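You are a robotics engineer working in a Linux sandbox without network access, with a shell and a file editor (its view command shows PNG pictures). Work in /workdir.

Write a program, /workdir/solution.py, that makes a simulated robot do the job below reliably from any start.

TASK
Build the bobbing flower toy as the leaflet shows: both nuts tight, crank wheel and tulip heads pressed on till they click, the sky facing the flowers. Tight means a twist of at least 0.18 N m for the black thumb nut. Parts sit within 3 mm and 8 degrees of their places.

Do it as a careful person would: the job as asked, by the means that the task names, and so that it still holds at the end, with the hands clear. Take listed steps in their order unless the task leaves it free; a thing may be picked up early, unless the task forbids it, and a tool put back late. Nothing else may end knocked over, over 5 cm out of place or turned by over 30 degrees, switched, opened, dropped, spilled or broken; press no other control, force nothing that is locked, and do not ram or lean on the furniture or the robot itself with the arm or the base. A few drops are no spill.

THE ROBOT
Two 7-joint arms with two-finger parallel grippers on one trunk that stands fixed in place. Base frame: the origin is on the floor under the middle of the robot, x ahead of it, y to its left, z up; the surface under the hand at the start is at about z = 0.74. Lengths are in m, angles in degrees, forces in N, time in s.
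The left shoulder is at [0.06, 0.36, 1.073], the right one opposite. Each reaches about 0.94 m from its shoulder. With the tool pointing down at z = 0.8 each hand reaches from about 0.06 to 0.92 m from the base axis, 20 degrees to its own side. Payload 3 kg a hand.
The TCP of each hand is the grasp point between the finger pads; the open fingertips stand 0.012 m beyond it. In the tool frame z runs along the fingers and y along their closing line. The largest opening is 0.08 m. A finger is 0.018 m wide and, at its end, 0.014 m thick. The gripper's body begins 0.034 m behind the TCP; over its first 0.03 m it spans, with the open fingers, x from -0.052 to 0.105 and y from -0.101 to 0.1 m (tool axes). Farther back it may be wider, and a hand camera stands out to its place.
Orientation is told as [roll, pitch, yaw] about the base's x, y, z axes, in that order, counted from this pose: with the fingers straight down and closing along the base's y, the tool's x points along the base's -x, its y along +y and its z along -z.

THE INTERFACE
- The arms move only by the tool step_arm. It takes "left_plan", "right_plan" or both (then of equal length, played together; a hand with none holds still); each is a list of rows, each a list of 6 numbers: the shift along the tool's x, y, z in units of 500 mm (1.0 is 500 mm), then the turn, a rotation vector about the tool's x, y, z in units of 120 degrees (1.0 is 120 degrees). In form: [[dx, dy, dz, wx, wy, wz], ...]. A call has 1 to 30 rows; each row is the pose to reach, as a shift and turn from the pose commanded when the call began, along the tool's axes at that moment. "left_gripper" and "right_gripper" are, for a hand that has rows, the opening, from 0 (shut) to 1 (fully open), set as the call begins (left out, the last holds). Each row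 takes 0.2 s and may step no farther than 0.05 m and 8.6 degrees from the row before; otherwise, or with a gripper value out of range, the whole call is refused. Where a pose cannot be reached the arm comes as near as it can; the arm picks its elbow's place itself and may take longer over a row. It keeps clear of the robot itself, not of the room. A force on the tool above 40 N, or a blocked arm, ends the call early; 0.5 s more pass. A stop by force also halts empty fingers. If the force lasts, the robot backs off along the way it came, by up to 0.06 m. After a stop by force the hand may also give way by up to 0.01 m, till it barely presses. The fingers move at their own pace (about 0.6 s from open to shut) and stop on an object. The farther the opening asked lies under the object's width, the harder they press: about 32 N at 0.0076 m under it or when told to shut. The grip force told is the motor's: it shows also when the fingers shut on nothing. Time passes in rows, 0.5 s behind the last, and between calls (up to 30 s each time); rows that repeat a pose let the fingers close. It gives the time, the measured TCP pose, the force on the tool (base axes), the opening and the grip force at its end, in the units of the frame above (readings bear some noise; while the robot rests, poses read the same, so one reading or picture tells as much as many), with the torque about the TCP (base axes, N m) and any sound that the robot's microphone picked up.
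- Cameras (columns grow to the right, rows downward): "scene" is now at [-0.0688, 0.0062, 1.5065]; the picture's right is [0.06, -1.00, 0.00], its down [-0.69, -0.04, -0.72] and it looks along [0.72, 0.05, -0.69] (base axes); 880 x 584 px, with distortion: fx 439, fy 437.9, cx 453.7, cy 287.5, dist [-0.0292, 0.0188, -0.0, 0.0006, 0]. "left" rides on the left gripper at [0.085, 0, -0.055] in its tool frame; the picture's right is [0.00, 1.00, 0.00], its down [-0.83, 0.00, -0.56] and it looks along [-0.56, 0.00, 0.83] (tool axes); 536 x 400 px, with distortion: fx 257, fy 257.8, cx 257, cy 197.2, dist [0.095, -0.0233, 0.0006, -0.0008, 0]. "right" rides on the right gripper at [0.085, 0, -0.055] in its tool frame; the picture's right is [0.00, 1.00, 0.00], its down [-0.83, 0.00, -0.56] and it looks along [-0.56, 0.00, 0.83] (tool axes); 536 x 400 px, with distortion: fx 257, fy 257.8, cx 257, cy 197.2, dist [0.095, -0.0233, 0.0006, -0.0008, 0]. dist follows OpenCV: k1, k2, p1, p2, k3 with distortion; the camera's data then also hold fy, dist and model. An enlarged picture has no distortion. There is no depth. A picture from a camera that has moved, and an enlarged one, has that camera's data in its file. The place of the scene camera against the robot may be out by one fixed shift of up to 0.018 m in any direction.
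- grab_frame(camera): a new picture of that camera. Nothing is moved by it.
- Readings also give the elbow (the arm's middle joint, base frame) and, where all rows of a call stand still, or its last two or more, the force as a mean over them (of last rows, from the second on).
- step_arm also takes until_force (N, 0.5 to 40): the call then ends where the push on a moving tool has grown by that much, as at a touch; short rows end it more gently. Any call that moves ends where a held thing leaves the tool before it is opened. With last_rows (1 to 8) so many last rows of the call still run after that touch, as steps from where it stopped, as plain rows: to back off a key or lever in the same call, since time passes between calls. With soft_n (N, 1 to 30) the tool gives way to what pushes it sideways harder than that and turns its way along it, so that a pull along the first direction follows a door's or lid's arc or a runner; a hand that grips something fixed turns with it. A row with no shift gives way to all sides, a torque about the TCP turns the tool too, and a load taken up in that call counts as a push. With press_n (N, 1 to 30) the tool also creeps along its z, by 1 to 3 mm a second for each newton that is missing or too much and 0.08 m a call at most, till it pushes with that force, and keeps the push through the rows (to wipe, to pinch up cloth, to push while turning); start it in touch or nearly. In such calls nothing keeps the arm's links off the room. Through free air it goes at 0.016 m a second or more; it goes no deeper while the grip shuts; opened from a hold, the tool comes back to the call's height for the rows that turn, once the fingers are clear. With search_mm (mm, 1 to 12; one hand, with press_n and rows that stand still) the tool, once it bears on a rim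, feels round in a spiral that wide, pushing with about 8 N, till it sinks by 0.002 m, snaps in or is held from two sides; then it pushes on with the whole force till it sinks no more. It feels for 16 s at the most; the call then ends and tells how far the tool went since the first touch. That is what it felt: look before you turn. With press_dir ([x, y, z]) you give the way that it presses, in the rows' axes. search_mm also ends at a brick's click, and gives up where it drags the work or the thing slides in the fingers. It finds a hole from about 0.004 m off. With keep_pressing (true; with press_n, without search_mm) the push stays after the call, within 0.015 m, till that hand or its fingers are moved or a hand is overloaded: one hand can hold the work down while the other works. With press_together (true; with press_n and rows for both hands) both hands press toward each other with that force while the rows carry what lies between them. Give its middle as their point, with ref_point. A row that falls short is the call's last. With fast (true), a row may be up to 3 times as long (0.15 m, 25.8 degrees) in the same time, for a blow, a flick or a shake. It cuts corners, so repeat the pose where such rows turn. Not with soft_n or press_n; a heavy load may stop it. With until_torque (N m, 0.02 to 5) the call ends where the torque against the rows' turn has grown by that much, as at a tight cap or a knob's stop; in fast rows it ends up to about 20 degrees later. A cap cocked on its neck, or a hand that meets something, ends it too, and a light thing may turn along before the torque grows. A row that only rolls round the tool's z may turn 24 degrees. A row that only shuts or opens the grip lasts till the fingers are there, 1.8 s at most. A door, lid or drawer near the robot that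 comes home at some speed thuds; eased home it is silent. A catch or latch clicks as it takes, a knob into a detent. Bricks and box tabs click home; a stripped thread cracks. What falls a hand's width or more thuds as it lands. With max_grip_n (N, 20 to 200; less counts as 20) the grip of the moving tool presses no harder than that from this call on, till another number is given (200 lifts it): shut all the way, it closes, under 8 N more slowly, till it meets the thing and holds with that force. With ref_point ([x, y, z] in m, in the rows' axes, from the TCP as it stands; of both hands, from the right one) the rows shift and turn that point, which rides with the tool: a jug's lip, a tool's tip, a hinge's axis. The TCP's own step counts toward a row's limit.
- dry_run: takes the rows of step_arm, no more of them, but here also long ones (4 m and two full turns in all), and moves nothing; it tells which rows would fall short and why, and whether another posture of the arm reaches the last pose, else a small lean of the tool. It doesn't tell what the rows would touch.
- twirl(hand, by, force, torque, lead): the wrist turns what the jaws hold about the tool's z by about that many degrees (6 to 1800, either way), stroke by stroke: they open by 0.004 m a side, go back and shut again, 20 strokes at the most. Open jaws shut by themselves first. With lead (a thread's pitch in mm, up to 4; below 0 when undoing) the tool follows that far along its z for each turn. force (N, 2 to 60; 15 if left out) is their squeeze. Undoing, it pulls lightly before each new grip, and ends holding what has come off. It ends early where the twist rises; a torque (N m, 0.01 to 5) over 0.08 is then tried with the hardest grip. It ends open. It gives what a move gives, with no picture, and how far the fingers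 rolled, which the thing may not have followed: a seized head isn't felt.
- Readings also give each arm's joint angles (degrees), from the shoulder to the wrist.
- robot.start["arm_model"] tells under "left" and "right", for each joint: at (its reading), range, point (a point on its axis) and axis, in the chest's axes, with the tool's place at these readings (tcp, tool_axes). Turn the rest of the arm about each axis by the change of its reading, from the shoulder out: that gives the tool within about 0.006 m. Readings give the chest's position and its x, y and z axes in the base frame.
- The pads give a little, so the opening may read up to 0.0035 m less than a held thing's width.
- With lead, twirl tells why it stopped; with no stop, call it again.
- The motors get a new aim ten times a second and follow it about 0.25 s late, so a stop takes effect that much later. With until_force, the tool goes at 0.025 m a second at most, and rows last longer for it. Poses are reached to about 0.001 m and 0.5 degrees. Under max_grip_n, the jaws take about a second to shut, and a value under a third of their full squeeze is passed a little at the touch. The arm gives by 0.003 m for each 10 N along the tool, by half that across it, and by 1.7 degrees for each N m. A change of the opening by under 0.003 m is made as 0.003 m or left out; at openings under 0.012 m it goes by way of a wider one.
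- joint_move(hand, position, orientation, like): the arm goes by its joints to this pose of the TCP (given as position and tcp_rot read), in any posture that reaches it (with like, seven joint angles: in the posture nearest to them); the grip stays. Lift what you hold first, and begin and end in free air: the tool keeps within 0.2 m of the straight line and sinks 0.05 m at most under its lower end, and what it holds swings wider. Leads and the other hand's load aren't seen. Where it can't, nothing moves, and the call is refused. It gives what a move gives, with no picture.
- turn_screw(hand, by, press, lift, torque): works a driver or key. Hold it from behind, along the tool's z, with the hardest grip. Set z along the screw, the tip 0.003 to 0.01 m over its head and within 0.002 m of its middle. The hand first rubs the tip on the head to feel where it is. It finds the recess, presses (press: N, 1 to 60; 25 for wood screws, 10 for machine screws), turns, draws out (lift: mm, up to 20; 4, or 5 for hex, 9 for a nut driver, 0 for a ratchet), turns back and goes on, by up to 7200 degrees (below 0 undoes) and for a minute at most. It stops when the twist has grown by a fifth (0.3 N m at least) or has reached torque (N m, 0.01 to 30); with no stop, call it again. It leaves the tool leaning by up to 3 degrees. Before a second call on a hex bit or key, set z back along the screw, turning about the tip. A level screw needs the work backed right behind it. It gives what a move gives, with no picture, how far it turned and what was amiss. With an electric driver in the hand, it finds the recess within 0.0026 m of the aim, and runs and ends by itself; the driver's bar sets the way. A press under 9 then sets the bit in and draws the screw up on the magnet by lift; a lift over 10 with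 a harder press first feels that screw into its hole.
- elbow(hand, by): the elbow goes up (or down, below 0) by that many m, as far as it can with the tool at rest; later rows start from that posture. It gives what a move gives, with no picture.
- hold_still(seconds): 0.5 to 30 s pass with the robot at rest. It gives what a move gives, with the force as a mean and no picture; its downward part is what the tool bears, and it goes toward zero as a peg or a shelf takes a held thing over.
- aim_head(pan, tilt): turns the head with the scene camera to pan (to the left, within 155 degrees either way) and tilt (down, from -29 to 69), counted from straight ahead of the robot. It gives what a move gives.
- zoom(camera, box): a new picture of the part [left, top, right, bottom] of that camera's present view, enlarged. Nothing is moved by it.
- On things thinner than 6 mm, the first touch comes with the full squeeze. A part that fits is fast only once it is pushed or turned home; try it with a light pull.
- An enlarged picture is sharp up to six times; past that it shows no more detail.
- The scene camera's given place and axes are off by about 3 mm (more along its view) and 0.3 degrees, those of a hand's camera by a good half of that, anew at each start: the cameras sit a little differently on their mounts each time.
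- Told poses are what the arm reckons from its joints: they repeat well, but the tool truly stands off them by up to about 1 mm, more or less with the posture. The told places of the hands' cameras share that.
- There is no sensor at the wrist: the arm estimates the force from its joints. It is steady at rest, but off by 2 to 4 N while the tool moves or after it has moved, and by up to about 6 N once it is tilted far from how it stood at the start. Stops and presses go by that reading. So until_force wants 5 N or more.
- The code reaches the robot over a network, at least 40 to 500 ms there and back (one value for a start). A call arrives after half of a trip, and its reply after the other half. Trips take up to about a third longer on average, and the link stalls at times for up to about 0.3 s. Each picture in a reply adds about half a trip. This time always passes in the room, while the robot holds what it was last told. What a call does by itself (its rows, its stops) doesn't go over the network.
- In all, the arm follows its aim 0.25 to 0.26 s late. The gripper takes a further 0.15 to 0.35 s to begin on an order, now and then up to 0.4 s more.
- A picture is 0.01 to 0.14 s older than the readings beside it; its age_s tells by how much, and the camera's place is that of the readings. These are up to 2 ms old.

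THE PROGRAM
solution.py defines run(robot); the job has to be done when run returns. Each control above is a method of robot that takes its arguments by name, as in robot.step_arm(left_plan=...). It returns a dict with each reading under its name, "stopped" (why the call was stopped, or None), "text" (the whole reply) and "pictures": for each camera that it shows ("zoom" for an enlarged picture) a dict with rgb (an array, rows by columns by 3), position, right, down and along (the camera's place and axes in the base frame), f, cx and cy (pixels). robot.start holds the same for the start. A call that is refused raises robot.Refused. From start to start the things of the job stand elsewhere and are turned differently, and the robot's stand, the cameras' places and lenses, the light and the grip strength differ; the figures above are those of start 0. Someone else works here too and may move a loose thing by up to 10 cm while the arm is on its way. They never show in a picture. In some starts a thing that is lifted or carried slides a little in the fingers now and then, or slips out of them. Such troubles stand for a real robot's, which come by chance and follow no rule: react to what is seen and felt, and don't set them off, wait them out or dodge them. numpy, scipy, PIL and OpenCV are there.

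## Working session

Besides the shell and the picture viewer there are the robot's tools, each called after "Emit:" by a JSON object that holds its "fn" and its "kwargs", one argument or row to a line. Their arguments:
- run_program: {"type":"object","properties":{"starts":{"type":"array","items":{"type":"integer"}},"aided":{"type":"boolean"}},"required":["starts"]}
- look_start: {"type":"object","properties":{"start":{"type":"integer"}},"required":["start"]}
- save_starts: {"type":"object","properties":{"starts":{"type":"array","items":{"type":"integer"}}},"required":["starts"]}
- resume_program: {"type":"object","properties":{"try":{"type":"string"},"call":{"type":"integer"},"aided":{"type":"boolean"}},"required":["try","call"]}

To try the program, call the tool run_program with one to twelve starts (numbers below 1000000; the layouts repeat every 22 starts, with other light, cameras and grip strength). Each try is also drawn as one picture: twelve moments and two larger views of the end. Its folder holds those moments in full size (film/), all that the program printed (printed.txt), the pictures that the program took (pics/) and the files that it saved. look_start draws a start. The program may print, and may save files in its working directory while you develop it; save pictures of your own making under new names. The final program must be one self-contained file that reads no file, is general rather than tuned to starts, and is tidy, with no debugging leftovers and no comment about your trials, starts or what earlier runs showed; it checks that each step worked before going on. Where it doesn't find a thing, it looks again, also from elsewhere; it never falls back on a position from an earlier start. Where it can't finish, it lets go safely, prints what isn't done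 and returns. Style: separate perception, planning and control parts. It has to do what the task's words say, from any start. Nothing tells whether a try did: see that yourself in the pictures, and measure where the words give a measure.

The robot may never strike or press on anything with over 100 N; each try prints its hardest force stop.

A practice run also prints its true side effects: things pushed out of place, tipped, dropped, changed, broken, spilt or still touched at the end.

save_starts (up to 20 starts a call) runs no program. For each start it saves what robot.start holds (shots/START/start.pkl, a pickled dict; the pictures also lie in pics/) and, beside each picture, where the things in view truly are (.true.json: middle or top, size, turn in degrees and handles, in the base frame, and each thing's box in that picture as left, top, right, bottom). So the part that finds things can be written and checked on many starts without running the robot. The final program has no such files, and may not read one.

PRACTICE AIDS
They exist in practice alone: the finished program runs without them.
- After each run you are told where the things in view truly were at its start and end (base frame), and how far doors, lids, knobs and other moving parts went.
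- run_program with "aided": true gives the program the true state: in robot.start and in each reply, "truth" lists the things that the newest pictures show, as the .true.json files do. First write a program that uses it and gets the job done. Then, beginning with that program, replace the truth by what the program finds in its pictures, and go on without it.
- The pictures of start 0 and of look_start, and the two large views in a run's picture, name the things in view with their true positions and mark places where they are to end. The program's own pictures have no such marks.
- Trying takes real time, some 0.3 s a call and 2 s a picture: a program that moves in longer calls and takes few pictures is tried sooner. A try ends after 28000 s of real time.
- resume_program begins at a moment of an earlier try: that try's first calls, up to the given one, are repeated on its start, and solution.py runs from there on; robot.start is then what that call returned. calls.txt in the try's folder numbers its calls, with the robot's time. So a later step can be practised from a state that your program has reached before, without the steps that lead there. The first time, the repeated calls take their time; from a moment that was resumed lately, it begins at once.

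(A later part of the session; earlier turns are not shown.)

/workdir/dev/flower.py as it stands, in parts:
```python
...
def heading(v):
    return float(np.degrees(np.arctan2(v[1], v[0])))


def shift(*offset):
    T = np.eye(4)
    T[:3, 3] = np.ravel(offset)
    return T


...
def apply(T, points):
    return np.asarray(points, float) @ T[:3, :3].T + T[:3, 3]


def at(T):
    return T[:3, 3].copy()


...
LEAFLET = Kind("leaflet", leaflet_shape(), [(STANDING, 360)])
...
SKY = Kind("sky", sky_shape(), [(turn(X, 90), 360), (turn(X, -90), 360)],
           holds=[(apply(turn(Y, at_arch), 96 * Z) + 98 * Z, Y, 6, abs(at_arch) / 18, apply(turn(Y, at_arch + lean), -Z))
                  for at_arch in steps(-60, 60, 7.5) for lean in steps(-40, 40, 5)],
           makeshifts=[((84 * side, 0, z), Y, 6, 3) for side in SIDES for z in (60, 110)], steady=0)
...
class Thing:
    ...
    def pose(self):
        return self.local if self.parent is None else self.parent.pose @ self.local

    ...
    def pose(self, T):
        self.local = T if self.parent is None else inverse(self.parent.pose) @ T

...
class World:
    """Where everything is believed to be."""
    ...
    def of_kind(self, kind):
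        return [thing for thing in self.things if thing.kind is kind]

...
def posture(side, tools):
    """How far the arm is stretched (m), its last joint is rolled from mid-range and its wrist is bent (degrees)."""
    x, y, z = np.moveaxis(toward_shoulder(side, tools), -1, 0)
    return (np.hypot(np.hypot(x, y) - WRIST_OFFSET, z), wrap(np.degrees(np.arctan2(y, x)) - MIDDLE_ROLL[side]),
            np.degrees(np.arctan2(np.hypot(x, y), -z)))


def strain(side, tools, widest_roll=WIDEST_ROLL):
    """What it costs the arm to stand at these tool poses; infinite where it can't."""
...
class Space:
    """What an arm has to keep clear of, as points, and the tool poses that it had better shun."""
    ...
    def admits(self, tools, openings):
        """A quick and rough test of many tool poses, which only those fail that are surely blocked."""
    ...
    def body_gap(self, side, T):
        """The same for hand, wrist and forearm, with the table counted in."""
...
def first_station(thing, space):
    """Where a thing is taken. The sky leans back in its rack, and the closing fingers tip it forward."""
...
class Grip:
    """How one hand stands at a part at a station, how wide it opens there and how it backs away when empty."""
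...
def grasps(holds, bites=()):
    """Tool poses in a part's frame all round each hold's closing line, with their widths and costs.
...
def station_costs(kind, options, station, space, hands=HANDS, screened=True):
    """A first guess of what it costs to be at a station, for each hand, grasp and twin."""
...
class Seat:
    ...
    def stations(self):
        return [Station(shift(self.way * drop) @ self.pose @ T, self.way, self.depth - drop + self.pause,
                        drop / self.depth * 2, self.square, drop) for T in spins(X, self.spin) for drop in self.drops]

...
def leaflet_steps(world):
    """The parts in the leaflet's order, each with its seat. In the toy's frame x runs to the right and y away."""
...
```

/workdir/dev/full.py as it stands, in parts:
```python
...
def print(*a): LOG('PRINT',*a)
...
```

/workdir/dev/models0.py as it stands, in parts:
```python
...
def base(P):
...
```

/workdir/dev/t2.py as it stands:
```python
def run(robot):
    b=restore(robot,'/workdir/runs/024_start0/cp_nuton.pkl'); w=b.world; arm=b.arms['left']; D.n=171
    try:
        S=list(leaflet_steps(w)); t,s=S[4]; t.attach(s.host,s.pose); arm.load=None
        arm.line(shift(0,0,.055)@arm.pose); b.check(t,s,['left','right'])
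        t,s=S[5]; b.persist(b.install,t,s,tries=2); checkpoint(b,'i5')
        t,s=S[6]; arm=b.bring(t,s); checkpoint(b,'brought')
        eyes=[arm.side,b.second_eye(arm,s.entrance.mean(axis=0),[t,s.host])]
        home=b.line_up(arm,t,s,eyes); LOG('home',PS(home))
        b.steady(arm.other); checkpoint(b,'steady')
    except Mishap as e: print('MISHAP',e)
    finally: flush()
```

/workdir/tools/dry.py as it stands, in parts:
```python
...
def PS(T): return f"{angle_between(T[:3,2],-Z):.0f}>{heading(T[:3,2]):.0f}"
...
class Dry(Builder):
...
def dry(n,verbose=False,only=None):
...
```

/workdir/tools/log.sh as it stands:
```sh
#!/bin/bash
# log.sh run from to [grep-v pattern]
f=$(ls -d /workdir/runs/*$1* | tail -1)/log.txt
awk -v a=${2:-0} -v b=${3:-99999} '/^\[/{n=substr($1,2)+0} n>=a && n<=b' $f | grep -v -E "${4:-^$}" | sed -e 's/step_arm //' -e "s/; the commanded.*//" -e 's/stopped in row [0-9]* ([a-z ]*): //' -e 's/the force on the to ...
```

```bash
cd /workdir; python tools/ov.py 051_start306 3 0.9 382 386-387 390-391; cat src/35_world.py | sed -n 195,290p; cat src/80_steps.py
```

```text
/workdir/runs/051_start306 5
        guess = better(guess, other, 0.08 if convincing(other) else 0.2)
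    return settle(root, guess)


def refit(world, thing, views, spread, frame=None, reach=0.003):
    """A guess of one thing's pose, made from where it is believed to be."""
    guess = Guess(thing.shape, thing.pose, shift(thing.middle) if frame is None else frame, spread)
    fit([guess], views, world.placed([thing]), reach)
    return guess


def track_stem(world, stem, views):
    """Corrects how high a stem stands on its cam and how it leans in its bush."""
    shape, known = world.group_shape(stem), world.placed(world.group(stem))
    bush = stem.parent.pose @ shift(np.round(stem.local[0, 3] / 0.052) * 0.052, 0, 0.105)
    lowest_pose = stem.kind.like(bush @ at_mm(0, 0, -35), stem.pose)
    guesses = [Guess(shape, shift(0, 0, rise) @ lowest_pose, bush, (1.5, 1.5, 2, 1.5, 1.5, 0)) for rise in (0.003, 0.009)]
    best = best_fit(guesses, views, known, 0.007)
    if trusted(best):
        stem.pose = best.pose
    return trusted(best)


def track_leaf(world, leaf, views):
    """Corrects how a leaf pair is turned on its stem."""
    guesses = [Guess(leaf.shape, leaf.pose @ T, leaf.pose, (1.5, 1.5, 2, 1, 1, 15)) for T in spins(Z, 30)[:6]]
    best = best_fit(guesses, views, world.placed([leaf]), 0.004)
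    if trusted(best):
        leaf.local = leaf.local @ turn(Z, heading((inverse(leaf.pose) @ best.pose)[:3, 0]))
    return trusted(best)


def fit_with_host(world, thing, guess, host, centre, views, reach):
    """Fits a guess of a part together with its host, so that the cameras' errors cancel. Gives the host's guess."""
    apart, play = (world.moving_parts(), (2, 2, 0.7, 0.2, 0.2, 0.7)) if host is world.base else ([], (2, 2, 2, 1, 1, 0))
    other = Guess(world.group_shape(host, [thing, *apart]), host.pose, shift(centre), play)
    fit([guess, other], views, world.placed([thing, *world.group(host, apart)]), reach)
    return other


def track_at_seat(world, thing, tool, host, centre, views):
    """Measures a held thing and the host that it is to go onto together."""
    if not track_held(world, thing, tool, views):
        return False
    if host is world.base:
        track(world, host, views, spread=TOY_PLAY, far=0.015)
    else:
        track_stem(world, host, views)
    part = Guess(thing.shape, thing.pose, tool, HELD)
    place = fit_with_host(world, thing, part, host, centre, views, 0.0015)
    if trusted(place):
        thing.pose, host.pose = part.pose, place.pose
    return trusted(place)


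def track_seated(world, thing, poses, views):
    """Finds a thing on its host, at or near one of these poses."""
    def guess_at(T):
        return Guess(thing.shape, T, shift(apply(T, thing.shape.middle)), SEATED)

    guess = guess_at(best_fit([guess_at(T) for T in poses], views, world.placed(world.group(thing)), 0.004).pose)
    host = fit_with_host(world, thing, guess, thing.parent, thing.middle, views, 0.003)
    if trusted(guess):
        thing.local = inverse(host.pose) @ guess.pose
    return trusted(guess)


def track_held(world, thing, tool, views, good_enough=trusted):
    """Corrects how a thing lies in the fingers, between which it may have slid or swung, and sets the views by it."""
    thing.local = thing.settled
    guess = unmoved = refit(world, thing, views, HELD, tool)
    if guess.support < 0.8:
        guess = better(guess, refit(world, thing, views, SLIPPED, tool, 0.005), 0.1)
    if guess.support < 0.7:
        known, step = world.placed([thing]), min(np.degrees(0.004 / thing.shape.radius), 5)
        poses = [tool @ turn(Y, angle) @ thing.local for angle in steps(-45, 45, step)]
        slides = (0.04 + 0.15 * thing.shape.radius) * steps(-1, 1, 0.04)
        offsets = grid(slides, [0], slides) @ tool[:3, :3].T
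        poses = [T for view in views for _, T in scan(view, thing.shape, poses, offsets, 0.002, known, 3)] + poses[::4]
        others = [Guess(thing.shape, T, tool, SLIPPED) for T in poses]
        guess = better(guess, best_fit(others, views, known, 0.003, lambda other, _: possible(other, [(HAND, tool)], 0.01)), 0.15)
    if good_enough(guess):
        thing.pose = guess.pose
        thing.settled = thing.settled if guess is unmoved else thing.local
        for view in views:
            view.origin, view.slack = view.origin + guess.camera_shifts[view.name], min(view.slack, 0.001)
    return good_enough(guess)


def mount_error(view, fingers):
    """How far a hand's camera sits from its told place, judged by its own fingers."""
    view.hands, view.slack = [], 0.004
    guesses = [Guess(shape, T, T, np.zeros(6)) for shape, T in fingers]
    fit(guesses, [view], reach=0.006)
    return guesses[0].camera_shifts[view.name] if all(trusted(guess) for guess in guesses) else None


def handholds(world, root):
    """Where the toy or a rack can be pinched, as it now stands, to slide it or to steady it."""
    riders = [thing for thing in world.group(root, [root]) if not thing.stray]
    if root is world.base and world.of_kind(DECK)[0] in riders:
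        return [((x, 0, z), Y, 55.7, abs(x) / 200) for x in (-118, -105, -60, 0, 60, 105, 118) for z in (98, 102)]
    if root is world.base:
        walls = [wall.local[0, 3] / MM for wall in riders if wall.kind is WALL]
        return ([((x, 0, z), Y, 55.2, (z - 60) / 33) for x in walls for z in (60, 70, 80)]
                + [((*stud, z), T[:3, 1], 6, 3 + z / 100) for stud in STUDS for z in (90, 100) for T in spins(Z, 30)[:6]])
    cradle, wall_rack, sky_rack, stem_rack = world.racks
    if root is cradle:
        return [((x, -12, 34), X, 10, 0) for x in (-82, 82)]
    if root is sky_rack:
        return [(apply(fence.local, point * MM) / MM, *rest) for fence in riders if fence.kind is FENCE
                for point, *rest in (picket_hold(-1, slant, 31) for slant in (27, 33))]
    return [((x, 0, 26), Y, 49.6, abs(x) / 100) for x in (-80, -46, 0, 46, 80) if root is stem_rack]


def leaflet_steps(world):
    """The parts in the leaflet's order, each with its seat. In the toy's frame x runs to the right and y away."""
    base = world.base
    (camshaft,), (deck,), (crank,), (toadstool,), (fence,), (sky,) = map(
        world.of_kind, (CAMSHAFT, DECK, CRANK, TOADSTOOL, FENCE, SKY))
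    stems, tulips = ([world.of_kind(kind)[0] for kind in kinds] for kinds in (STEMS, TULIPS))
    for wall, x in zip(world.of_kind(WALL), (-115, 115)):
        yield wall, Seat(base, at_mm(x, 0, 6), 14, [(0, -20, 0), (0, 20, 0)])
    yield camshaft, Seat(base, at_mm(0, 0, 60), 38, [(-115, 0, -5), (115, 0, -5)], spin=15)
    yield deck, Seat(base, at_mm(0, 0, 92), 25, [(*stud, 0) for stud in STUDS])
    for nut, stud in zip(world.of_kind(NUT), STUDS):
        yield nut, Seat(base, at_mm(*stud, 104), 13, square=True, bites=6.3)
    yield crank, Seat(base, at_mm(125, 0, 60), 15.5, way=X, spin=45, bites=3)
    for k in (2, 0, 1):
        yield stems[k], Seat(base, at_mm(52 * (k - 1), 0, 81), 37, sinks=12)
    for k, leaf in zip((2, 0, 1), world.of_kind(LEAF)):
        yield leaf, Seat(stems[k], at_mm(0, 0, STEM_LENGTHS[k] - 44), 44, drops=(0, 10, 20, 28))
    for k in (2, 0, 1):
        yield tulips[k], Seat(stems[k], at_mm(0, 0, STEM_LENGTHS[k] - 11), 11, bites=5.5)
    yield toadstool, Seat(base, at_mm(-85, -48, 6), 14, drops=(0, 5), pause=20)
    yield fence, Seat(base, at_mm(30, -50, 6), 14, [(-30, 0, 0), (30, 0, 0)], drops=(0, 5))
    yield sky, Seat(base, SKY_SLOT, 14, [(-45, 0, 0), (45, 0, 0)], drops=(0, 5), pause=30, watch=(100, 140))


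def run(robot):
    undone = Builder(robot).build()
    print(f"Not done: {', '.join(undone)}." if undone else "The toy is built.")
```

View /workdir/pics/a.png

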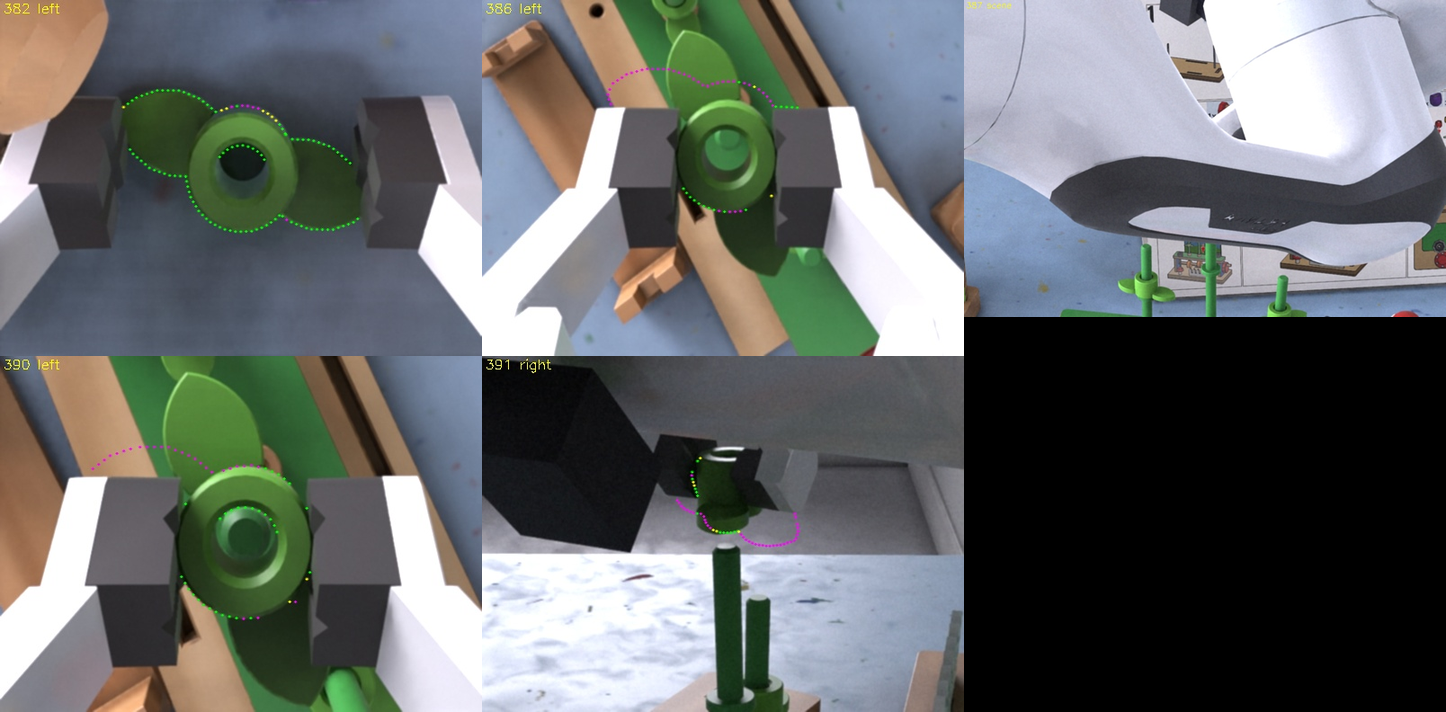

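```bash
cd /workdir; W=220 tools/log.sh 051_start305 545 634 "fit |step_arm|^\[[0-9]*\] (left|right) " | head -70; echo; W=220 tools/log.sh 051_start304 418 432 "xxx" | head -40
```

```text
[545] install toadstool
[545] plan toadstool
[545] -> plan 
 pick right [ 821.5 -206.8 794. ] yaw 152 lean 45>-28 open 47 back [-34. 18. 39.] cost 0.5 in-part [ 0. 0. 34.]
 place right [694.1 117.1 780.5] yaw -165 lean 45>15 open 56 back [-38. -10. 39.] cost 1.3 in-part [-0. 0. 34.] 2.1s
[545] take toadstool
[553] carry
[556] eyes_on right
[557] -> eyes_on [right, left] 3.7s
[557] measure right toadstool
[560] insert right toadstool
[561] withdraw right base
[563] check toadstool
[566] === checkpoint i17 call 566
[566] grips_on sky rack
[566] -> grips_on 
 pick left [874.8 406.1 791. ] yaw -59 lean 31>-59 open 35 back [-15. 24. 47.] cost 0.9 in-part [-65. -35. 51.]
 place left [805.2 410.1 791.2] yaw -36 lean 31>-37 open 35 back [-23. 17. 47.] cost 0.9 in-part [-65. -35. 51.] 0.3s
[566] slide sky rack
[566] grips_on sky rack
[566] -> grips_on 
 pick left [874.8 406.1 791. ] yaw -59 lean 31>-59 open 35 back [-15. 24. 47.] cost 0.9 in-part [-65. -35. 51.]
 place left [805.2 410.1 791.2] yaw -36 lean 31>-37 open 35 back [-23. 17. 47.] cost 0.9 in-part [-65. -35. 51.] 0.3s
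[569] joint_move right 0 {position: [0.4, -0.55, 1.0], orientation: [0.0, 0.0, 25.0], like: [-22, -25, -8, 152, -4, 53, -51]} [ 400. -549.5 1000.1] yaw 25 lean 0>-65 F [-0.7 -2.2 -0.4] o 80.2 (J, [-18, -23, -11, 153, -6,
[577] withdraw left
[580] slide base
[580] grips_on base
[580] -> grips_on 
 pick right [741.6 -84.9 838.3] yaw 90 lean 15>90 open 78 back [ -0. -14. 53.] cost 0.0 in-part [118. 0. 98.]
 place right [ 741.6 -124.9 838.3] yaw 90 lean 15>90 open 78 back [ -0. -14. 53.] cost 0.0 in-part [118. -0. 98.] 0.9s
[589] withdraw right
[592] install fence
[592] plan fence
[592] -> plan 
 pick left [796.4 280.2 790.4] yaw -152 lean 45>28 open 35 back [-34. -19. 39.] cost 1.1 in-part [66. -9. 42.]
 place left [ 682.2 -101.1 788.4] yaw -147 lean 45>33 open 26 back [-33. -21. 39.] cost 2.6 in-part [66. -9. 42.] 2.9s
[592] take fence
[603] carry
[607] eyes_on left
[609] TEXT right hand out of reach, approached as far as the arm can: row 15 (row 15: the arm would meet the other arm; short by 0.027 m and 0.0 degrees)
[609] -> eyes_on [left, right] 4.2s
[609] measure left fence
[612] insert left fence
[613] withdraw left base
[615] check fence
[619] === checkpoint i18 call 619
[619] slide base
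[619] grips_on base
[619] -> grips_on 
 pick right [ 740.5 -123. 838. ] yaw 90 lean 15>90 open 78 back [ 0. -14. 53.] cost 0.0 in-part [118. 0. 98.]
 place right [735.5 -33. 838. ] yaw 90 lean 15>90 open 78 back [ 0. -14. 53.] cost 0.0 in-part [118. 0. 98.] 0.8s
[629] withdraw right
[632] install sky
[632] plan sky
[632] -> plan NONE 0.7s
[632] shunt
[632] plan sky
[632] -> plan NONE 0.4s
[632] plan sky
[632] -> plan NONE 0.4s
[632] plan sky
[632] -> plan NONE 0.4s
[632] plan sky
[632] -> plan NONE 0.2s
[632] plan sky
[632] -> plan NONE 0.3s
[632] plan sky
[632] -> plan NONE 0.2s
[632] plan sky
[632] -> plan NONE 0.2s

[418] right 1 {right_gripper: 0.7} [712.3 116. 939.1] yaw 57 lean 17>46 F [ 0.4 -0.4 0.1] o 56.0 
[419] right 10 {} [702.4 104.2 992. ] yaw 57 lean 17>46 F [-0.5 1.4 0.9] o 56.0 
[419] check red tulip
[421] fit [420, 421] grp s0.86 n208 d[ 0.1 0.6 -0.1 -0. 0.2 -0.1] {left: [0.7, -0.6, -0.4], right: [-0.7, 0.4, 0.6]}
[421] fit [420, 421] grp s0.97 n211 d[ 0.9 -0.1 6.4 -2.4 -0.5 0. ] {left: [0.8, 0.9, -2.0], right: [-0.7, -0.0, -1.6]}
[421] fit [420, 421] grp s0.93 n212 d[ 0.7 -0.2 1.9 -2.4 -0.5 0. ] {left: [0.7, 0.4, -0.8], right: [-0.5, 0.2, -0.3]}
[421] fit [420, 421] grp s0.84 n210 d[ 0.1 0.6 1.9 -1.5 0.4 -0. ] {left: [0.2, -0.2, -0.6], right: [-0.8, 0.4, -0.5]}
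[421] fit [420, 421] grp s0.86 n202 d[-0.2 0.6 -2.3 -1.2 0.3 -0. ] {left: [-0.2, -0.8, 0.7], right: [-0.4, 0.6, 0.6]}
[421] fit [420, 421] grp s0.88 n191 d[-0.1 -0.1 0.6 2.9 -0.1 0. ] {left: [0.4, -0.0, -0.4], right: [-0.3, -0.1, 0.0]}
[421] fit [420, 421] grp s0.84 n195 d[-0.2 0.1 -3.9 2.9 -0.1 0. ] {left: [0.2, -0.4, 0.8], right: [-0.2, 0.2, 1.3]}
[422] left 25 {left_gripper: 1.0} [ 399.6 550. 1000.5] yaw -25 lean 0>-141 F [0.5 0.6 0.1] o 77.7 (J, [-32, -22, 3, 153, 2, 49, -55]) 
[422] === checkpoint i15 call 422
[422] install yellow tulip
[422] misfit yellow tulip out -211.2 beside 435.9 askew 2.7
[422] plan yellow tulip
[422] -> plan 
 pick right [ 833.4 -355.2 755. ] yaw -1 lean 15>-1 open 56 back [-14. 0. 53.] cost 0.0 in-part [ 0. -0. 15.]
 place right [719.4 64. 969.3] yaw 41 lean 13>48 open 56 back [-8. -9. 54.] cost 0.0 in-part [ 0. 0. 15.] 0.9s
[422] take yellow tulip
[423] right 26 {right_gripper: 0.7} [ 820.6 -354.7 838.5] yaw -1 lean 15>-1 F [-0.4 1.8 0.6] o 56.0 (J, [4, 48, -4, 86, 4, 31, -1]) 
[424] right 4 {} [ 819.5 -354.4 808.3] yaw -1 lean 15>-1 F [-1. 1.5 0.2] o 56.0 
[425] fit [425] yellow tulip s0.88 n146 d[-2.1 -1.9 0.2 -0. -0. 9. ] {}
[426] right 1 {} [ 820.1 -357.6 798.3] yaw -1 lean 15>-2 F [-1.7 1.2 0.1] o 56.0 
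[427] right 7 {until_force: 8} [ 830.5 -356.4 754.5] yaw -1 lean 15>-2 F [-1.5 1.8 2.9] o 56.0 STOP the force on the tool passed its limit at 40 N (the readings are from after the 
[427] !! take the right arm was stopped: the force on the tool passed its limit at 40 N (the readings are from after the stop)
[427] !! install the right arm was stopped: the force on the tool passed its limit at 40 N (the readings are from after the stop)
[427] PRINT Trouble: the right arm was stopped: the force on the tool passed its limit at 40 N (the readings are from after the stop)
[427] recover
[427] withdraw right
[428] right 1 {right_gripper: 0.7} [ 830.5 -356.4 754.5] yaw -1 lean 15>-2 F [-1.7 2.1 2.9] o 56.0 
[429] right 10 {} [ 815.9 -356.6 807.6] yaw -1 lean 15>-2 F [-0.7 2.1 1.1] o 56.0 
[429] survey
[430] right 30 {right_gripper: 1.0} [ 400.6 -550. 1001.2] yaw 25 lean 0>-128 F [-1.3 3.2 -0.3] o 80.0 (J, [-13, -23, -16, 153, -8, 50, -48]) 
[431] fit [431] grp s0.80 n112 d[ 1.3 0.2 -0.1 0.1 0. -0. ] {}
[431] fit [431] leaflet s1.00 n46 d[ 0.2 -0.2 0.8 0.1 0.1 0.1] {}
[431] fit [431] grp s0.97 n88 d[ 1. 0.2 -0. -0. 0. -0.2] {}
[431] fit [431] grp s0.98 n177 d[ 1.1 0.3 -0.1 -0. 0.1 -0.3] {}
[431] fit [431] grp s0.77 n124 d[-0.1 0.1 -0. -0. 0. 0. ] {}
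[431] fit [431] grp s0.77 n124 d[-0.1 0.1 -0. -0. 0. -0. ] {}
[431] fit [431] grp s0.76 n125 d[ 4.7 5. -0. -0. 0. -7.3] {}
```

```bash
cd /workdir; cat /tmp/t2.py; cat src/25_things.py | sed -n 1,110p
```

```text
exec(open('/workdir/tools/dry.py').read().split("if __name__")[0])
import pickle
def load(run,cp):
    S=pickle.load(open(f'/workdir/runs/{run}/cp_{cp}.pkl','rb')); w=World()
    for t,(T,p,more) in zip(w.things,S['things']):
        t.local=T; t.parent=None if p is None else w.things[p]; vars(t).update(more)
    return w
for run,cp,ks in (('050_start17','i16',(16,17,18)),('050_start10','i13',(17,18))):
    w=load(run,cp); homes=[r.home for r in w.racks]; b=Dry(w); b.on=True
    for r,h in zip(w.racks,homes): r.home=h
    S=list(leaflet_steps(w))
    for k in ks:
        th,seat=S[k]; b.stuck=False; t=time.time()
        try: b.make_room(th,seat)
        except Mishap as e: print(e)
        m,T=b.carry_all(th,seat,False); b.out.append(th.kind.name+':'+m+f' {time.time()-t:.0f}s'); th.attach(seat.host,T)
    print(' '.join(b.out),flush=True)


class Kind:
    """A sort of part.

    rests:      the ways it can lie on a table, the usual one first, each with the turn (degrees) after which it
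                looks the same again. Between two carries it is put down in the first few, which steady counts.
    twins:      the motions that bring it onto itself.
    holds:      where two fingers can take it, twins aside: (point in mm, closing line, width in mm, cost) and, if
                the fingers can come from one side only, the way they point.
    makeshifts: further holds, for when it has fallen.
    lookalikes: the motions that bring it nearly onto itself; unless given, half turns about its axes."""

    def __init__(self, name, shape, rests, twins=(np.eye(4),), holds=(), makeshifts=(), steady=1, lookalikes=None):
        self.name, self.shape, self.twins, self.steady = name, shape, np.array(twins), steady
        self.holds, self.makeshifts = list(holds), list(makeshifts)
        self.rests = [(self.on_table(T), period) for T, period in rests]
        self.is_round = len(twins) >= 24
        self.lookalikes = lookalikes or [turn_about(shape.middle, turn(axis, 180)) for axis in (X, Y, Z)]

    def on_table(self, T):
        points, middle = apply(T, self.shape.quads.reshape(-1, 3)), apply(T, self.shape.middle)
        return shift(-middle[0], -middle[1], TABLE - points[:, 2].min()) @ T

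    def levelled(self, pose):
        """The pose in which the part rests on the table that comes nearest to another pose."""
        up = max((T[2, :3] for rest, _ in self.rests for T in rest @ self.twins), key=lambda up: up @ pose[2, :3])
        return shift(apply(pose, self.shape.middle) * (1, 1, 0)) @ self.on_table(turn_onto(pose[:3, :3] @ up, Z) @ pose)

    def like(self, pose, other):
        """The twin of a pose that comes nearest to another pose."""
        twin = max(pose @ self.twins, key=lambda T: np.trace(T[:3, :3].T @ other[:3, :3]))
        return twin @ turn(Z, heading(twin[:3, :3].T @ other[:3, 0]) * self.is_round)


def spins(axis, step):
    return [turn(axis, angle) for angle in range(0, 360, step)]


def axial_holds(width, costs, lines=(Y,)):
    """Holds across a thing's z axis, from the cost of each height."""
    return [((0, 0, z), line, width, cost) for z, cost in costs.items() for line in lines]


def picket_hold(end, slant, lean):
    """A hold across the corners of an end picket: one fingertip reaches into the gap beside it, as far as it goes."""
    (sin, cos), (flat, steep) = ((np.sin(a), np.cos(a)) for a in np.radians([slant, lean]))
    ahead, overlap = np.array([-end * sin, cos, 0]), 8 * sin - 0.6
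    corner = (60 * end, 0, 43.5 - overlap * steep / flat) + ahead * (6 * sin - 3 * cos + overlap)
    way = ahead * flat - Z * steep
    return (corner - 12 * way - 9 * (ahead * steep + Z * flat), np.array([cos, end * sin, 0]), 12 * cos + 6 * sin,
            abs(60 - lean) / 15 + (33 - slant) / 6, way)


def stem_kind(name, length):
    return Kind(name, stem_shape(length), [(turn(Y, 90 + 190 / (length - 45)), 360), (turn(Y, 85.7), 360)], spins(Z, 15),
                axial_holds(7.7, {length - 10: 0.5, length - 18: 0.1, length - 27: 0}),
                axial_holds(7.7, {length - 34: 0.2, length - 59: 1, 20: 2}))


def tulip_kind(name, paint):
    return Kind(name, tulip_shape(paint), [(STANDING, 72), (turn(X, 180), 72), (turn(Y, 75), 360), (turn(Y, 105), 360)],
                spins(Z, 15), axial_holds(34, {15: 0, 18: 0.3}), [((6, 0, 15), Z, 30, 2)])


STANDING = np.eye(4)
BASE = Kind("base", base_shape(), [(STANDING, 360)])
LEAFLET = Kind("leaflet", leaflet_shape(), [(STANDING, 360)])
WALL = Kind("wall", wall_shape(), [(STANDING, 180), (turn(Y, 90), 360), (turn(X, 90), 360)], spins(Z, 180),
            axial_holds(55.2, {58: 0, 66: 0.2, 74: 0.6, 40: 0.5})
            + [((0, 18, z), X, 12, cost) for z, cost in ((60, 0.5), (68, 0.7), (75, 1))],
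            axial_holds(55.2, {24: 1, 49: 0.3}) + [((0, y, z), X, 12, 1) for y in (0, 18) for z in (22, 38)])
CAMSHAFT = Kind("camshaft", camshaft_shape(), [(turn(X, angle), 360) for angle in range(0, 360, 60)],
                holds=[((x, 0, 0), T[:3, 1], 10, 0) for x in (-26, 26) for T in spins(X, 15)[:12]],
                makeshifts=[((x, 0, 0), T[:3, 1], 10, 2) for x in (-80, 80) for T in spins(X, 30)[:6]],
                lookalikes=[HALF_TURN])
DECK = Kind("deck", deck_shape(), [(STANDING, 180), (turn(X, 90), 360)], spins(Z, 180),
            [((x, 0, z), Y, 55.7, x / 40 + z / 10 - 1) for x in (0, 20) for z in (10, 12, 14, 16, 17.5)],
            [((x, 0, 6), Y, 55.7, 0.5 + x / 40) for x in (0, 40, 80)] + [((26, y, 6), Z, 12, 1) for y in (-16, 16)])
NUT = Kind("nut", nut_shape(), [(STANDING, 45), (turn(X, 90) @ turn(Z, 22.5), 180)],
           [T @ flip for T in spins(Z, 15) for flip in (STANDING, turn_about((0, 0, 8 * MM), turn(X, 180)))],
           axial_holds(26.5, {8: 0, 12: 0, 16: 0.1}), [((7, 0, 8), Z, 16, 1)])
CRANK = Kind("crank wheel", crank_shape(),
             [(turn(X, angle), 360) for angle in (0, 90, 180, 270)] + [(turn(Y, -90), 360), (turn(Y, 60), 360)],
             holds=[(apply(T, (x, 0, z)), T[:3, 1], 48, abs(z) / 10 + abs(x - 9) / 10)
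                    for T in spins(X, 45)[:4] for x in (9, 13.5) for z in (-4, 0, 4)],
             makeshifts=[(apply(T, (9, 0, 15)), X, 17.5, 1) for T in spins(X, 90)[1:]], steady=5,
             lookalikes=[flip @ T for flip in (STANDING, at_mm(17.5, 0, 0) @ HALF_TURN) for T in spins(X, 45)])
LEAF = Kind("leaf pair", leaf_shape(), [(STANDING, 180), (turn(X, 180), 180), (turn(X, 90), 360)], spins(Z, 180),
            axial_holds(17.8, {8: 0, 14: 0.1}) + axial_holds(17.8, {17.5: 0.6}, [T[:3, 1] for T in spins(Z, 15)[:12]]),
            [((0, 0, 2), X, 48.4, 1.5), ((16, 0, 2), Y, 14, 2), ((0, 0, 7.5), Z, 15, 2)])
TOADSTOOL = Kind("toadstool", toadstool_shape(), [(turn(Y, 69), 360), (turn(Y, 150), 360)], spins(Z, 15),
                 [((0, 0, 34), Y, 34, 0, apply(turn(Y, lean), -Z)) for lean in steps(0, 150, 7.5)],
                 axial_holds(34, {34: 0.5}) + axial_holds(13.8, {21: 1}))
FENCE = Kind("fence", fence_shape(), [(turn(X, 90), 360)], spins(Z, 180),
             [picket_hold(end, slant, lean) for end in SIDES for slant in (27, 33) for lean in (60, 52, 45)],
             [((0, 0, 27), Z, 53.7, 1), ((0, 0, 7), X, 60, 1)] + [((x, 0, 24), Y, 6, 1.5) for x in (0, 55, -55)], steady=0)
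SKY = Kind("sky", sky_shape(), [(turn(X, 90), 360), (turn(X, -90), 360)],
           holds=[(apply(turn(Y, at_arch), 96 * Z) + 98 * Z, Y, 6, abs(at_arch) / 18, apply(turn(Y, at_arch + lean), -Z))
                  for at_arch in steps(-60, 60, 7.5) for lean in steps(-40, 40, 5)],
           makeshifts=[((84 * side, 0, z), Y, 6, 3) for side in SIDES for z in (60, 110)], steady=0)
STEM_LENGTHS = (122, 146, 100)
STEMS = [stem_kind(f"{name} stem", length) for name, length in zip(("medium", "long", "short"), STEM_LENGTHS)]
TULIPS = [tulip_kind("red tulip", RED), tulip_kind("yellow tulip", YELLOW), tulip_kind("purple tulip", PURPLE)]

SKY_SLOT = at_mm(0, 52, 6)
FENCE_IN_RACK, SKY_RIGHTED = at_mm(0, -27.3, 8), at_mm(0, 28.8, 8) @ turn(X, 2.5)

# The holders that the kit comes in, and what stands where in them.
RACKS = [
```

```bash
cd /workdir; W=200 tools/log.sh 051_start305 570 579 "xxx" | head -30; cat > /tmp/t3.py <<'EOF'
exec(open('/workdir/tools/dry.py').read().split("if __name__")[0])
import pickle
def load(run,cp):
    S=pickle.load(open(f'/workdir/runs/{run}/cp_{cp}.pkl','rb')); w=World()
    for t,(T,p,more) in zip(w.things,S['things']):
        t.local=T; t.parent=None if p is None else w.things[p]; vars(t).update(more)
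    return w
def P(T): return (at(T)*1000).round(1).tolist(), round(heading(T[:3,0]),1)
for cp in ('i17','i18'):
    w=load('051_start305',cp); r=w.racks[2]; print(cp,P(r.pose),P(r.home),'base',P(w.base.pose), 'leaflet',[P(t.pose) for t in w.of_kind(LEAFLET)])
b=Dry(w); b.on=True
sky=w.of_kind(SKY)[0]; seat=list(leaflet_steps(w))[18][1]
w.base.pose=shift(-.005,.09,0)@w.base.pose
space=b.space(without=[sky]); st=first_station(sky,space)
opts=grasps(SKY.holds)
c0=station_costs(SKY,opts,st,space,['left'])[0,:,0]
tools=st.pose@opts[0]
print('finite at pick',np.isfinite(c0).sum(), 'min stretch',posture('left',tools)[0].min())
for k in np.argsort(c0)[:25]:
    g=Grip('left',tools[k],opts[1][k],st,space,Space([apply(st.pose,SKY.shape.cloud)]))
    print(k,(at(opts[0][k])*1000).round(),PS(tools[k]),round(c0[k],1),np.round(posture('left',tools[k]),3),g.cost,[ (round(float(station_costs(SKY,opts,s,space,['left'])[0,k,0]),1), round(float(posture('left',s.pose@opts[0][k])[0]),3)) for s in seat.stations()])
EOF
OMP_NUM_THREADS=1 python /tmp/t3.py
```

```text
[570] left 25 {left_gripper: 0.442} [859.7 429.6 863.9] yaw -59 lean 31>-59 F [-0.8 -0.4 0.5] o 35.3 (J, [-11, 57, 2, 65, 35, 52, -90]) 
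[571] left 4 {} [860.4 430.2 838.6] yaw -59 lean 31>-59 F [0.4 0.1 0.8] o 35.3 
[572] fit [572] grp s0.89 n132 d[-3. -0.2 0.9 0.2 -0. 0.1] {}
[573] left 1 {} [859.5 425.2 830.5] yaw -59 lean 31>-59 F [-0.9 0.1 0.1] o 35.3 
[574] left 7 {until_force: 8} [871.4 406.6 791.1] yaw -59 lean 31>-59 F [2.9 1.1 1.1] o 35.3 
[575] fit [575] grp s0.81 n106 d[-0.5 -0.2 0.7 0.1 -0. -0. ] {}
[576] left 1 {left_gripper: 0.0} [872.6 406.5 791.2] yaw -59 lean 31>-58 F [0.9 0.8 0.3] o 12.2 
[577] left 17 {} [806.3 411. 791.1] yaw -36 lean 31>-36 F [2.5 0. 2.5] o 12.2 (J, [-7, 51, 4, 90, 49, 23, -85]) 
[577] withdraw left
[578] left 1 {left_gripper: 0.442} [806.2 410.6 790.1] yaw -36 lean 31>-36 F [-0.7 0. 1.1] o 35.0 
[579] left 10 {} [783.1 427.6 837.7] yaw -36 lean 31>-36 F [-0.9 0.3 0.7] o 35.0 
i17 ([877.9, 332.2, 740.1], -115.9) ([877.9, 332.2, 740.1], -115.9) base ([741.6, 33.2, 740.4], -89.9) leaflet [([958.9, -94.2, 740.5], -103.0)]
i18 ([838.7, 342.3, 740.1], -95.8) ([877.9, 332.2, 740.1], -115.9) base ([740.1, -4.8, 740.3], -89.9) leaflet [([958.9, -94.2, 740.5], -103.0)]
finite at pick 172 min stretch 0.7024716435320125
292 [  0.   0. 194.] 10>70 1.3 [  0.704 -47.255  92.377] inf [(inf, 0.708), (inf, 0.709)]
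290 [  0.   0. 194.] 6>58 1.3 [  0.705 -48.345  92.618] inf [(inf, 0.701), (inf, 0.702)]
294 [  0.   0. 194.] 15>75 1.4 [  0.703 -46.147  92.23 ] 0.0 [(inf, 0.715), (inf, 0.716)]
288 [  0.   0. 194.] 3>-4 1.4 [  0.706 -49.406  92.952] inf [(inf, 0.694), (inf, 0.695)]
296 [  0.   0. 194.] 20>77 1.5 [  0.703 -45.029  92.179] 0.0 [(inf, 0.723), (inf, 0.723)]
322 [ 13.   0. 193.] 8>66 1.5 [  0.704 -46.896  92.547] inf [(inf, 0.709), (inf, 0.71)]
320 [ 13.   0. 193.] 4>40 1.5 [  0.704 -47.973  92.757] inf [(inf, 0.702), (inf, 0.703)]
324 [ 13.   0. 193.] 13>73 1.5 [  0.703 -45.804  92.43 ] 0.0 [(inf, 0.717), (inf, 0.717)]
262 [-13.   0. 193.] 13>73 1.6 [  0.704 -47.576  92.036] 0.0 [(inf, 0.707), (inf, 0.707)]
286 [  0.   0. 194.] 6>-69 1.6 [  0.707 -50.432  93.375] inf [(inf, 0.688), (inf, 0.688)]
260 [-13.   0. 193.] 8>66 1.6 [  0.705 -48.693  92.307] inf [(inf, 0.7), (inf, 0.7)]
298 [  0.   0. 194.] 25>79 1.6 [  0.703 -43.911  92.225] 0.0 [(inf, 0.73), (inf, 0.731)]
264 [-13.   0. 193.] 18>76 1.6 [  0.703 -46.437  91.862] 0.0 [(inf, 0.714), (inf, 0.714)]
318 [ 13.   0. 193.] 4>-50 1.6 [  0.705 -49.025  93.058] inf [(inf, 0.695), (inf, 0.696)]
326 [ 13.   0. 193.] 18>76 1.6 [  0.703 -44.704  92.408] 0.0 [(inf, 0.724), (inf, 0.725)]
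258 [-13.   0. 193.] 4>40 1.7 [  0.706 -49.779  92.672] inf [(inf, 0.693), (inf, 0.694)]
352 [ 25.   0. 191.] 6>58 1.7 [  0.703 -46.533  92.543] inf [(inf, 0.71), (inf, 0.711)]
354 [ 25.   0. 191.] 10>70 1.7 [  0.703 -45.441  92.458] 0.0 [(inf, 0.718), (inf, 0.719)]
350 [ 25.   0. 191.] 3>-4 1.7 [  0.704 -47.612  92.722] inf [(inf, 0.703), (inf, 0.704)]
266 [-13.   0. 193.] 23>78 1.7 [  0.703 -45.286  91.788] 0.0 [(inf, 0.721), (inf, 0.722)]
316 [ 13.   0. 193.] 8>-77 1.8 [  0.707 -50.043  93.448] inf [(inf, 0.689), (inf, 0.689)]
328 [ 13.   0. 193.] 23>78 1.8 [  0.703 -43.608  92.481] inf [(inf, 0.732), (inf, 0.733)]
356 [ 25.   0. 191.] 15>75 1.8 [  0.703 -44.346  92.467] 0.0 [(inf, 0.726), (inf, 0.726)]
256 [-13.   0. 193.] 4>-50 1.8 [  0.708 -50.826  93.128] inf [(inf, 0.687), (inf, 0.687)]
348 [ 25.   0. 191.] 6>-69 1.8 [  0.705 -48.669  92.992] inf [(inf, 0.696), (inf, 0.697)]
```

```bash
cd /workdir; cat >> /tmp/t3.py <<'EOF'
print('----')
fin=np.flatnonzero(np.isfinite(c0)); own=Space([apply(st.pose,SKY.shape.cloud)])
ok=[k for k in fin if np.isfinite(Grip('left',tools[k],opts[1][k],st,space,own).cost)]
print(len(ok),'grips ok at pick; odd:',[k for k in ok if k%2], 'finite odd', [k for k in fin if k%2])
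s=seat.stations()[0]
for k in sorted(ok,key=lambda k:posture('left',s.pose@opts[0][k])[0])[:12]:
    T=s.pose@opts[0][k]
    print(k,(at(opts[0][k])*1000).round(),PS(tools[k]),np.round(posture('left',tools[k]),3),'| place',np.round(posture('left',T),3),float(strain('left',T)),'body',round(space.body_gap('left',T),4),space.admits(T[None],np.array([.013])))
for k in (286,288,316):
    T=tools[k]
    print(k,'carried',[np.round(posture('left',shift(st.way*.03)@T),4)], 'backs',[np.round(posture('left',shift(w*.055)@T),4) for w in (-T[:3,2],Z)], 'body',space.body_gap('left',T))
EOF
OMP_NUM_THREADS=1 python /tmp/t3.py | sed -n '/----/,$p'
```

```text
----
62 grips ok at pick; odd: [np.int64(201), np.int64(203), np.int64(233), np.int64(235), np.int64(237), np.int64(263), np.int64(265), np.int64(267), np.int64(269), np.int64(271), np.int64(295), np.int64(297), np.int64(299), np.int64(325), np.int64(327), np.int64(355), np.int64(357), np.int64(383), np.int64(385), np.int64(387), np.int64(411), np.int64(413), np.int64(415), np.int64(417), np.int64(443), np.int64(445), np.int64(447), np.int64(449), np.int64(477), np.int64(479), np.int64(511)] finite odd [np.int64(167), np.int64(169), np.int64(197), np.int64(199), np.int64(201), np.int64(203), np.int64(227), np.int64(229), np.int64(231), np.int64(233), np.int64(235), np.int64(237), np.int64(257), np.int64(259), np.int64(261), np.int64(263), np.int64(265), np.int64(267), np.int64(269), np.int64(271), np.int64(287), np.int64(289), np.int64(291), np.int64(293), np.int64(295), np.int64(297), np.int64(299), np.int64(301), np.int64(303), np.int64(305), np.int64(317), np.int64(319), np.int64(321), np.int64(323), np.int64(325), np.int64(327), np.int64(329), np.int64(331), np.int64(333), np.int64(335), np.int64(337), np.int64(347), np.int64(349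), np.int64(351), np.int64(353), np.int64(355), np.int64(357), np.int64(359), np.int64(361), np.int64(363), np.int64(365), np.int64(375), np.int64(377), np.int64(379), np.int64(381), np.int64(383), np.int64(385), np.int64(387), np.int64(389), np.int64(391), np.int64(393), np.int64(395), np.int64(409), np.int64(411), np.int64(413), np.int64(415), np.int64(417), np.int64(419), np.int64(421), np.int64(423), np.int64(425), np.int64(443), np.int64(445), np.int64(447), np.int64(449), np.int64(451), np.int64(453), np.int64(455), np.int64(477), np.int64(479), np.int64(481), np.int64(483), np.int64(485), np.int64(511), np.int64(513), np.int64(545)]
200 [-37.   0. 187.] 13>73 [  0.705 -49.182  91.196] | place [  0.697 -25.066  99.097] 0.9003050364835844 body 0.0 [False]
201 [-37.   0. 187.] 13>73 [  0.705 130.818  91.196] | place [  0.697 154.934  99.097] inf body 0.0 [False]
202 [-37.   0. 187.] 18>76 [  0.703 -47.967  90.886] | place [  0.703 -24.633 100.742] 1.4384897371409722 body 0.0 [False]
203 [-37.   0. 187.] 18>76 [  0.703 132.033  90.886] | place [  0.703 155.367 100.742] inf body 0.0 [False]
410 [ 48.   0. 181.] 6>-69 [  0.703 -47.062  92.16 ] | place [  0.704 -21.882  92.57 ] 1.2836673670802456 body 0.0047 [ True]
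411 [ 48.   0. 181.] 6>-69 [  0.703 132.938  92.16 ] | place [  0.704 158.118  92.57 ] inf body 0.0047 [ True]
232 [-25.   0. 191.] 15>75 [  0.704 -47.824  91.534] | place [  0.705 -24.11  100.369] 1.5119734017030395 body 0.0 [False]
233 [-25.   0. 191.] 15>75 [  0.704 132.176  91.534] | place [  0.705 155.89  100.369] inf body 0.0 [False]
263 [-13.   0. 193.] 13>73 [  0.704 132.424  92.036] | place [  0.707 156.466  99.832] inf body 0.0 [False]
262 [-13.   0. 193.] 13>73 [  0.704 -47.576  92.036] | place [  0.707 -23.534  99.832] 1.5966182113990306 body 0.0 [False]
382 [ 37.   0. 187.] 4>40 [  0.703 -46.201  92.367] | place [  0.711 -21.335  95.934] inf body 0.0015 [ True]
383 [ 37.   0. 187.] 4>40 [  0.703 133.799  92.367] | place [  0.711 158.665  95.934] inf body 0.0015 [ True]
286 carried [array([  0.7097, -50.2438,  95.5207])] backs [array([  0.7131, -50.4318,  97.3089]), array([  0.715 , -50.0763,  97.2728])] body 0.029999999329447746
288 carried [array([  0.7081, -49.4064,  95.11  ])] backs [array([  0.7111, -49.4064,  96.8973]), array([  0.7135, -49.3973,  96.8727])] body 0.029999999329447746
316 carried [array([  0.7092, -49.7616,  95.5847])] backs [array([  0.7128, -50.0435,  97.3831]), array([  0.7145, -49.5176,  97.3298])] body 0.029999999329447746
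```

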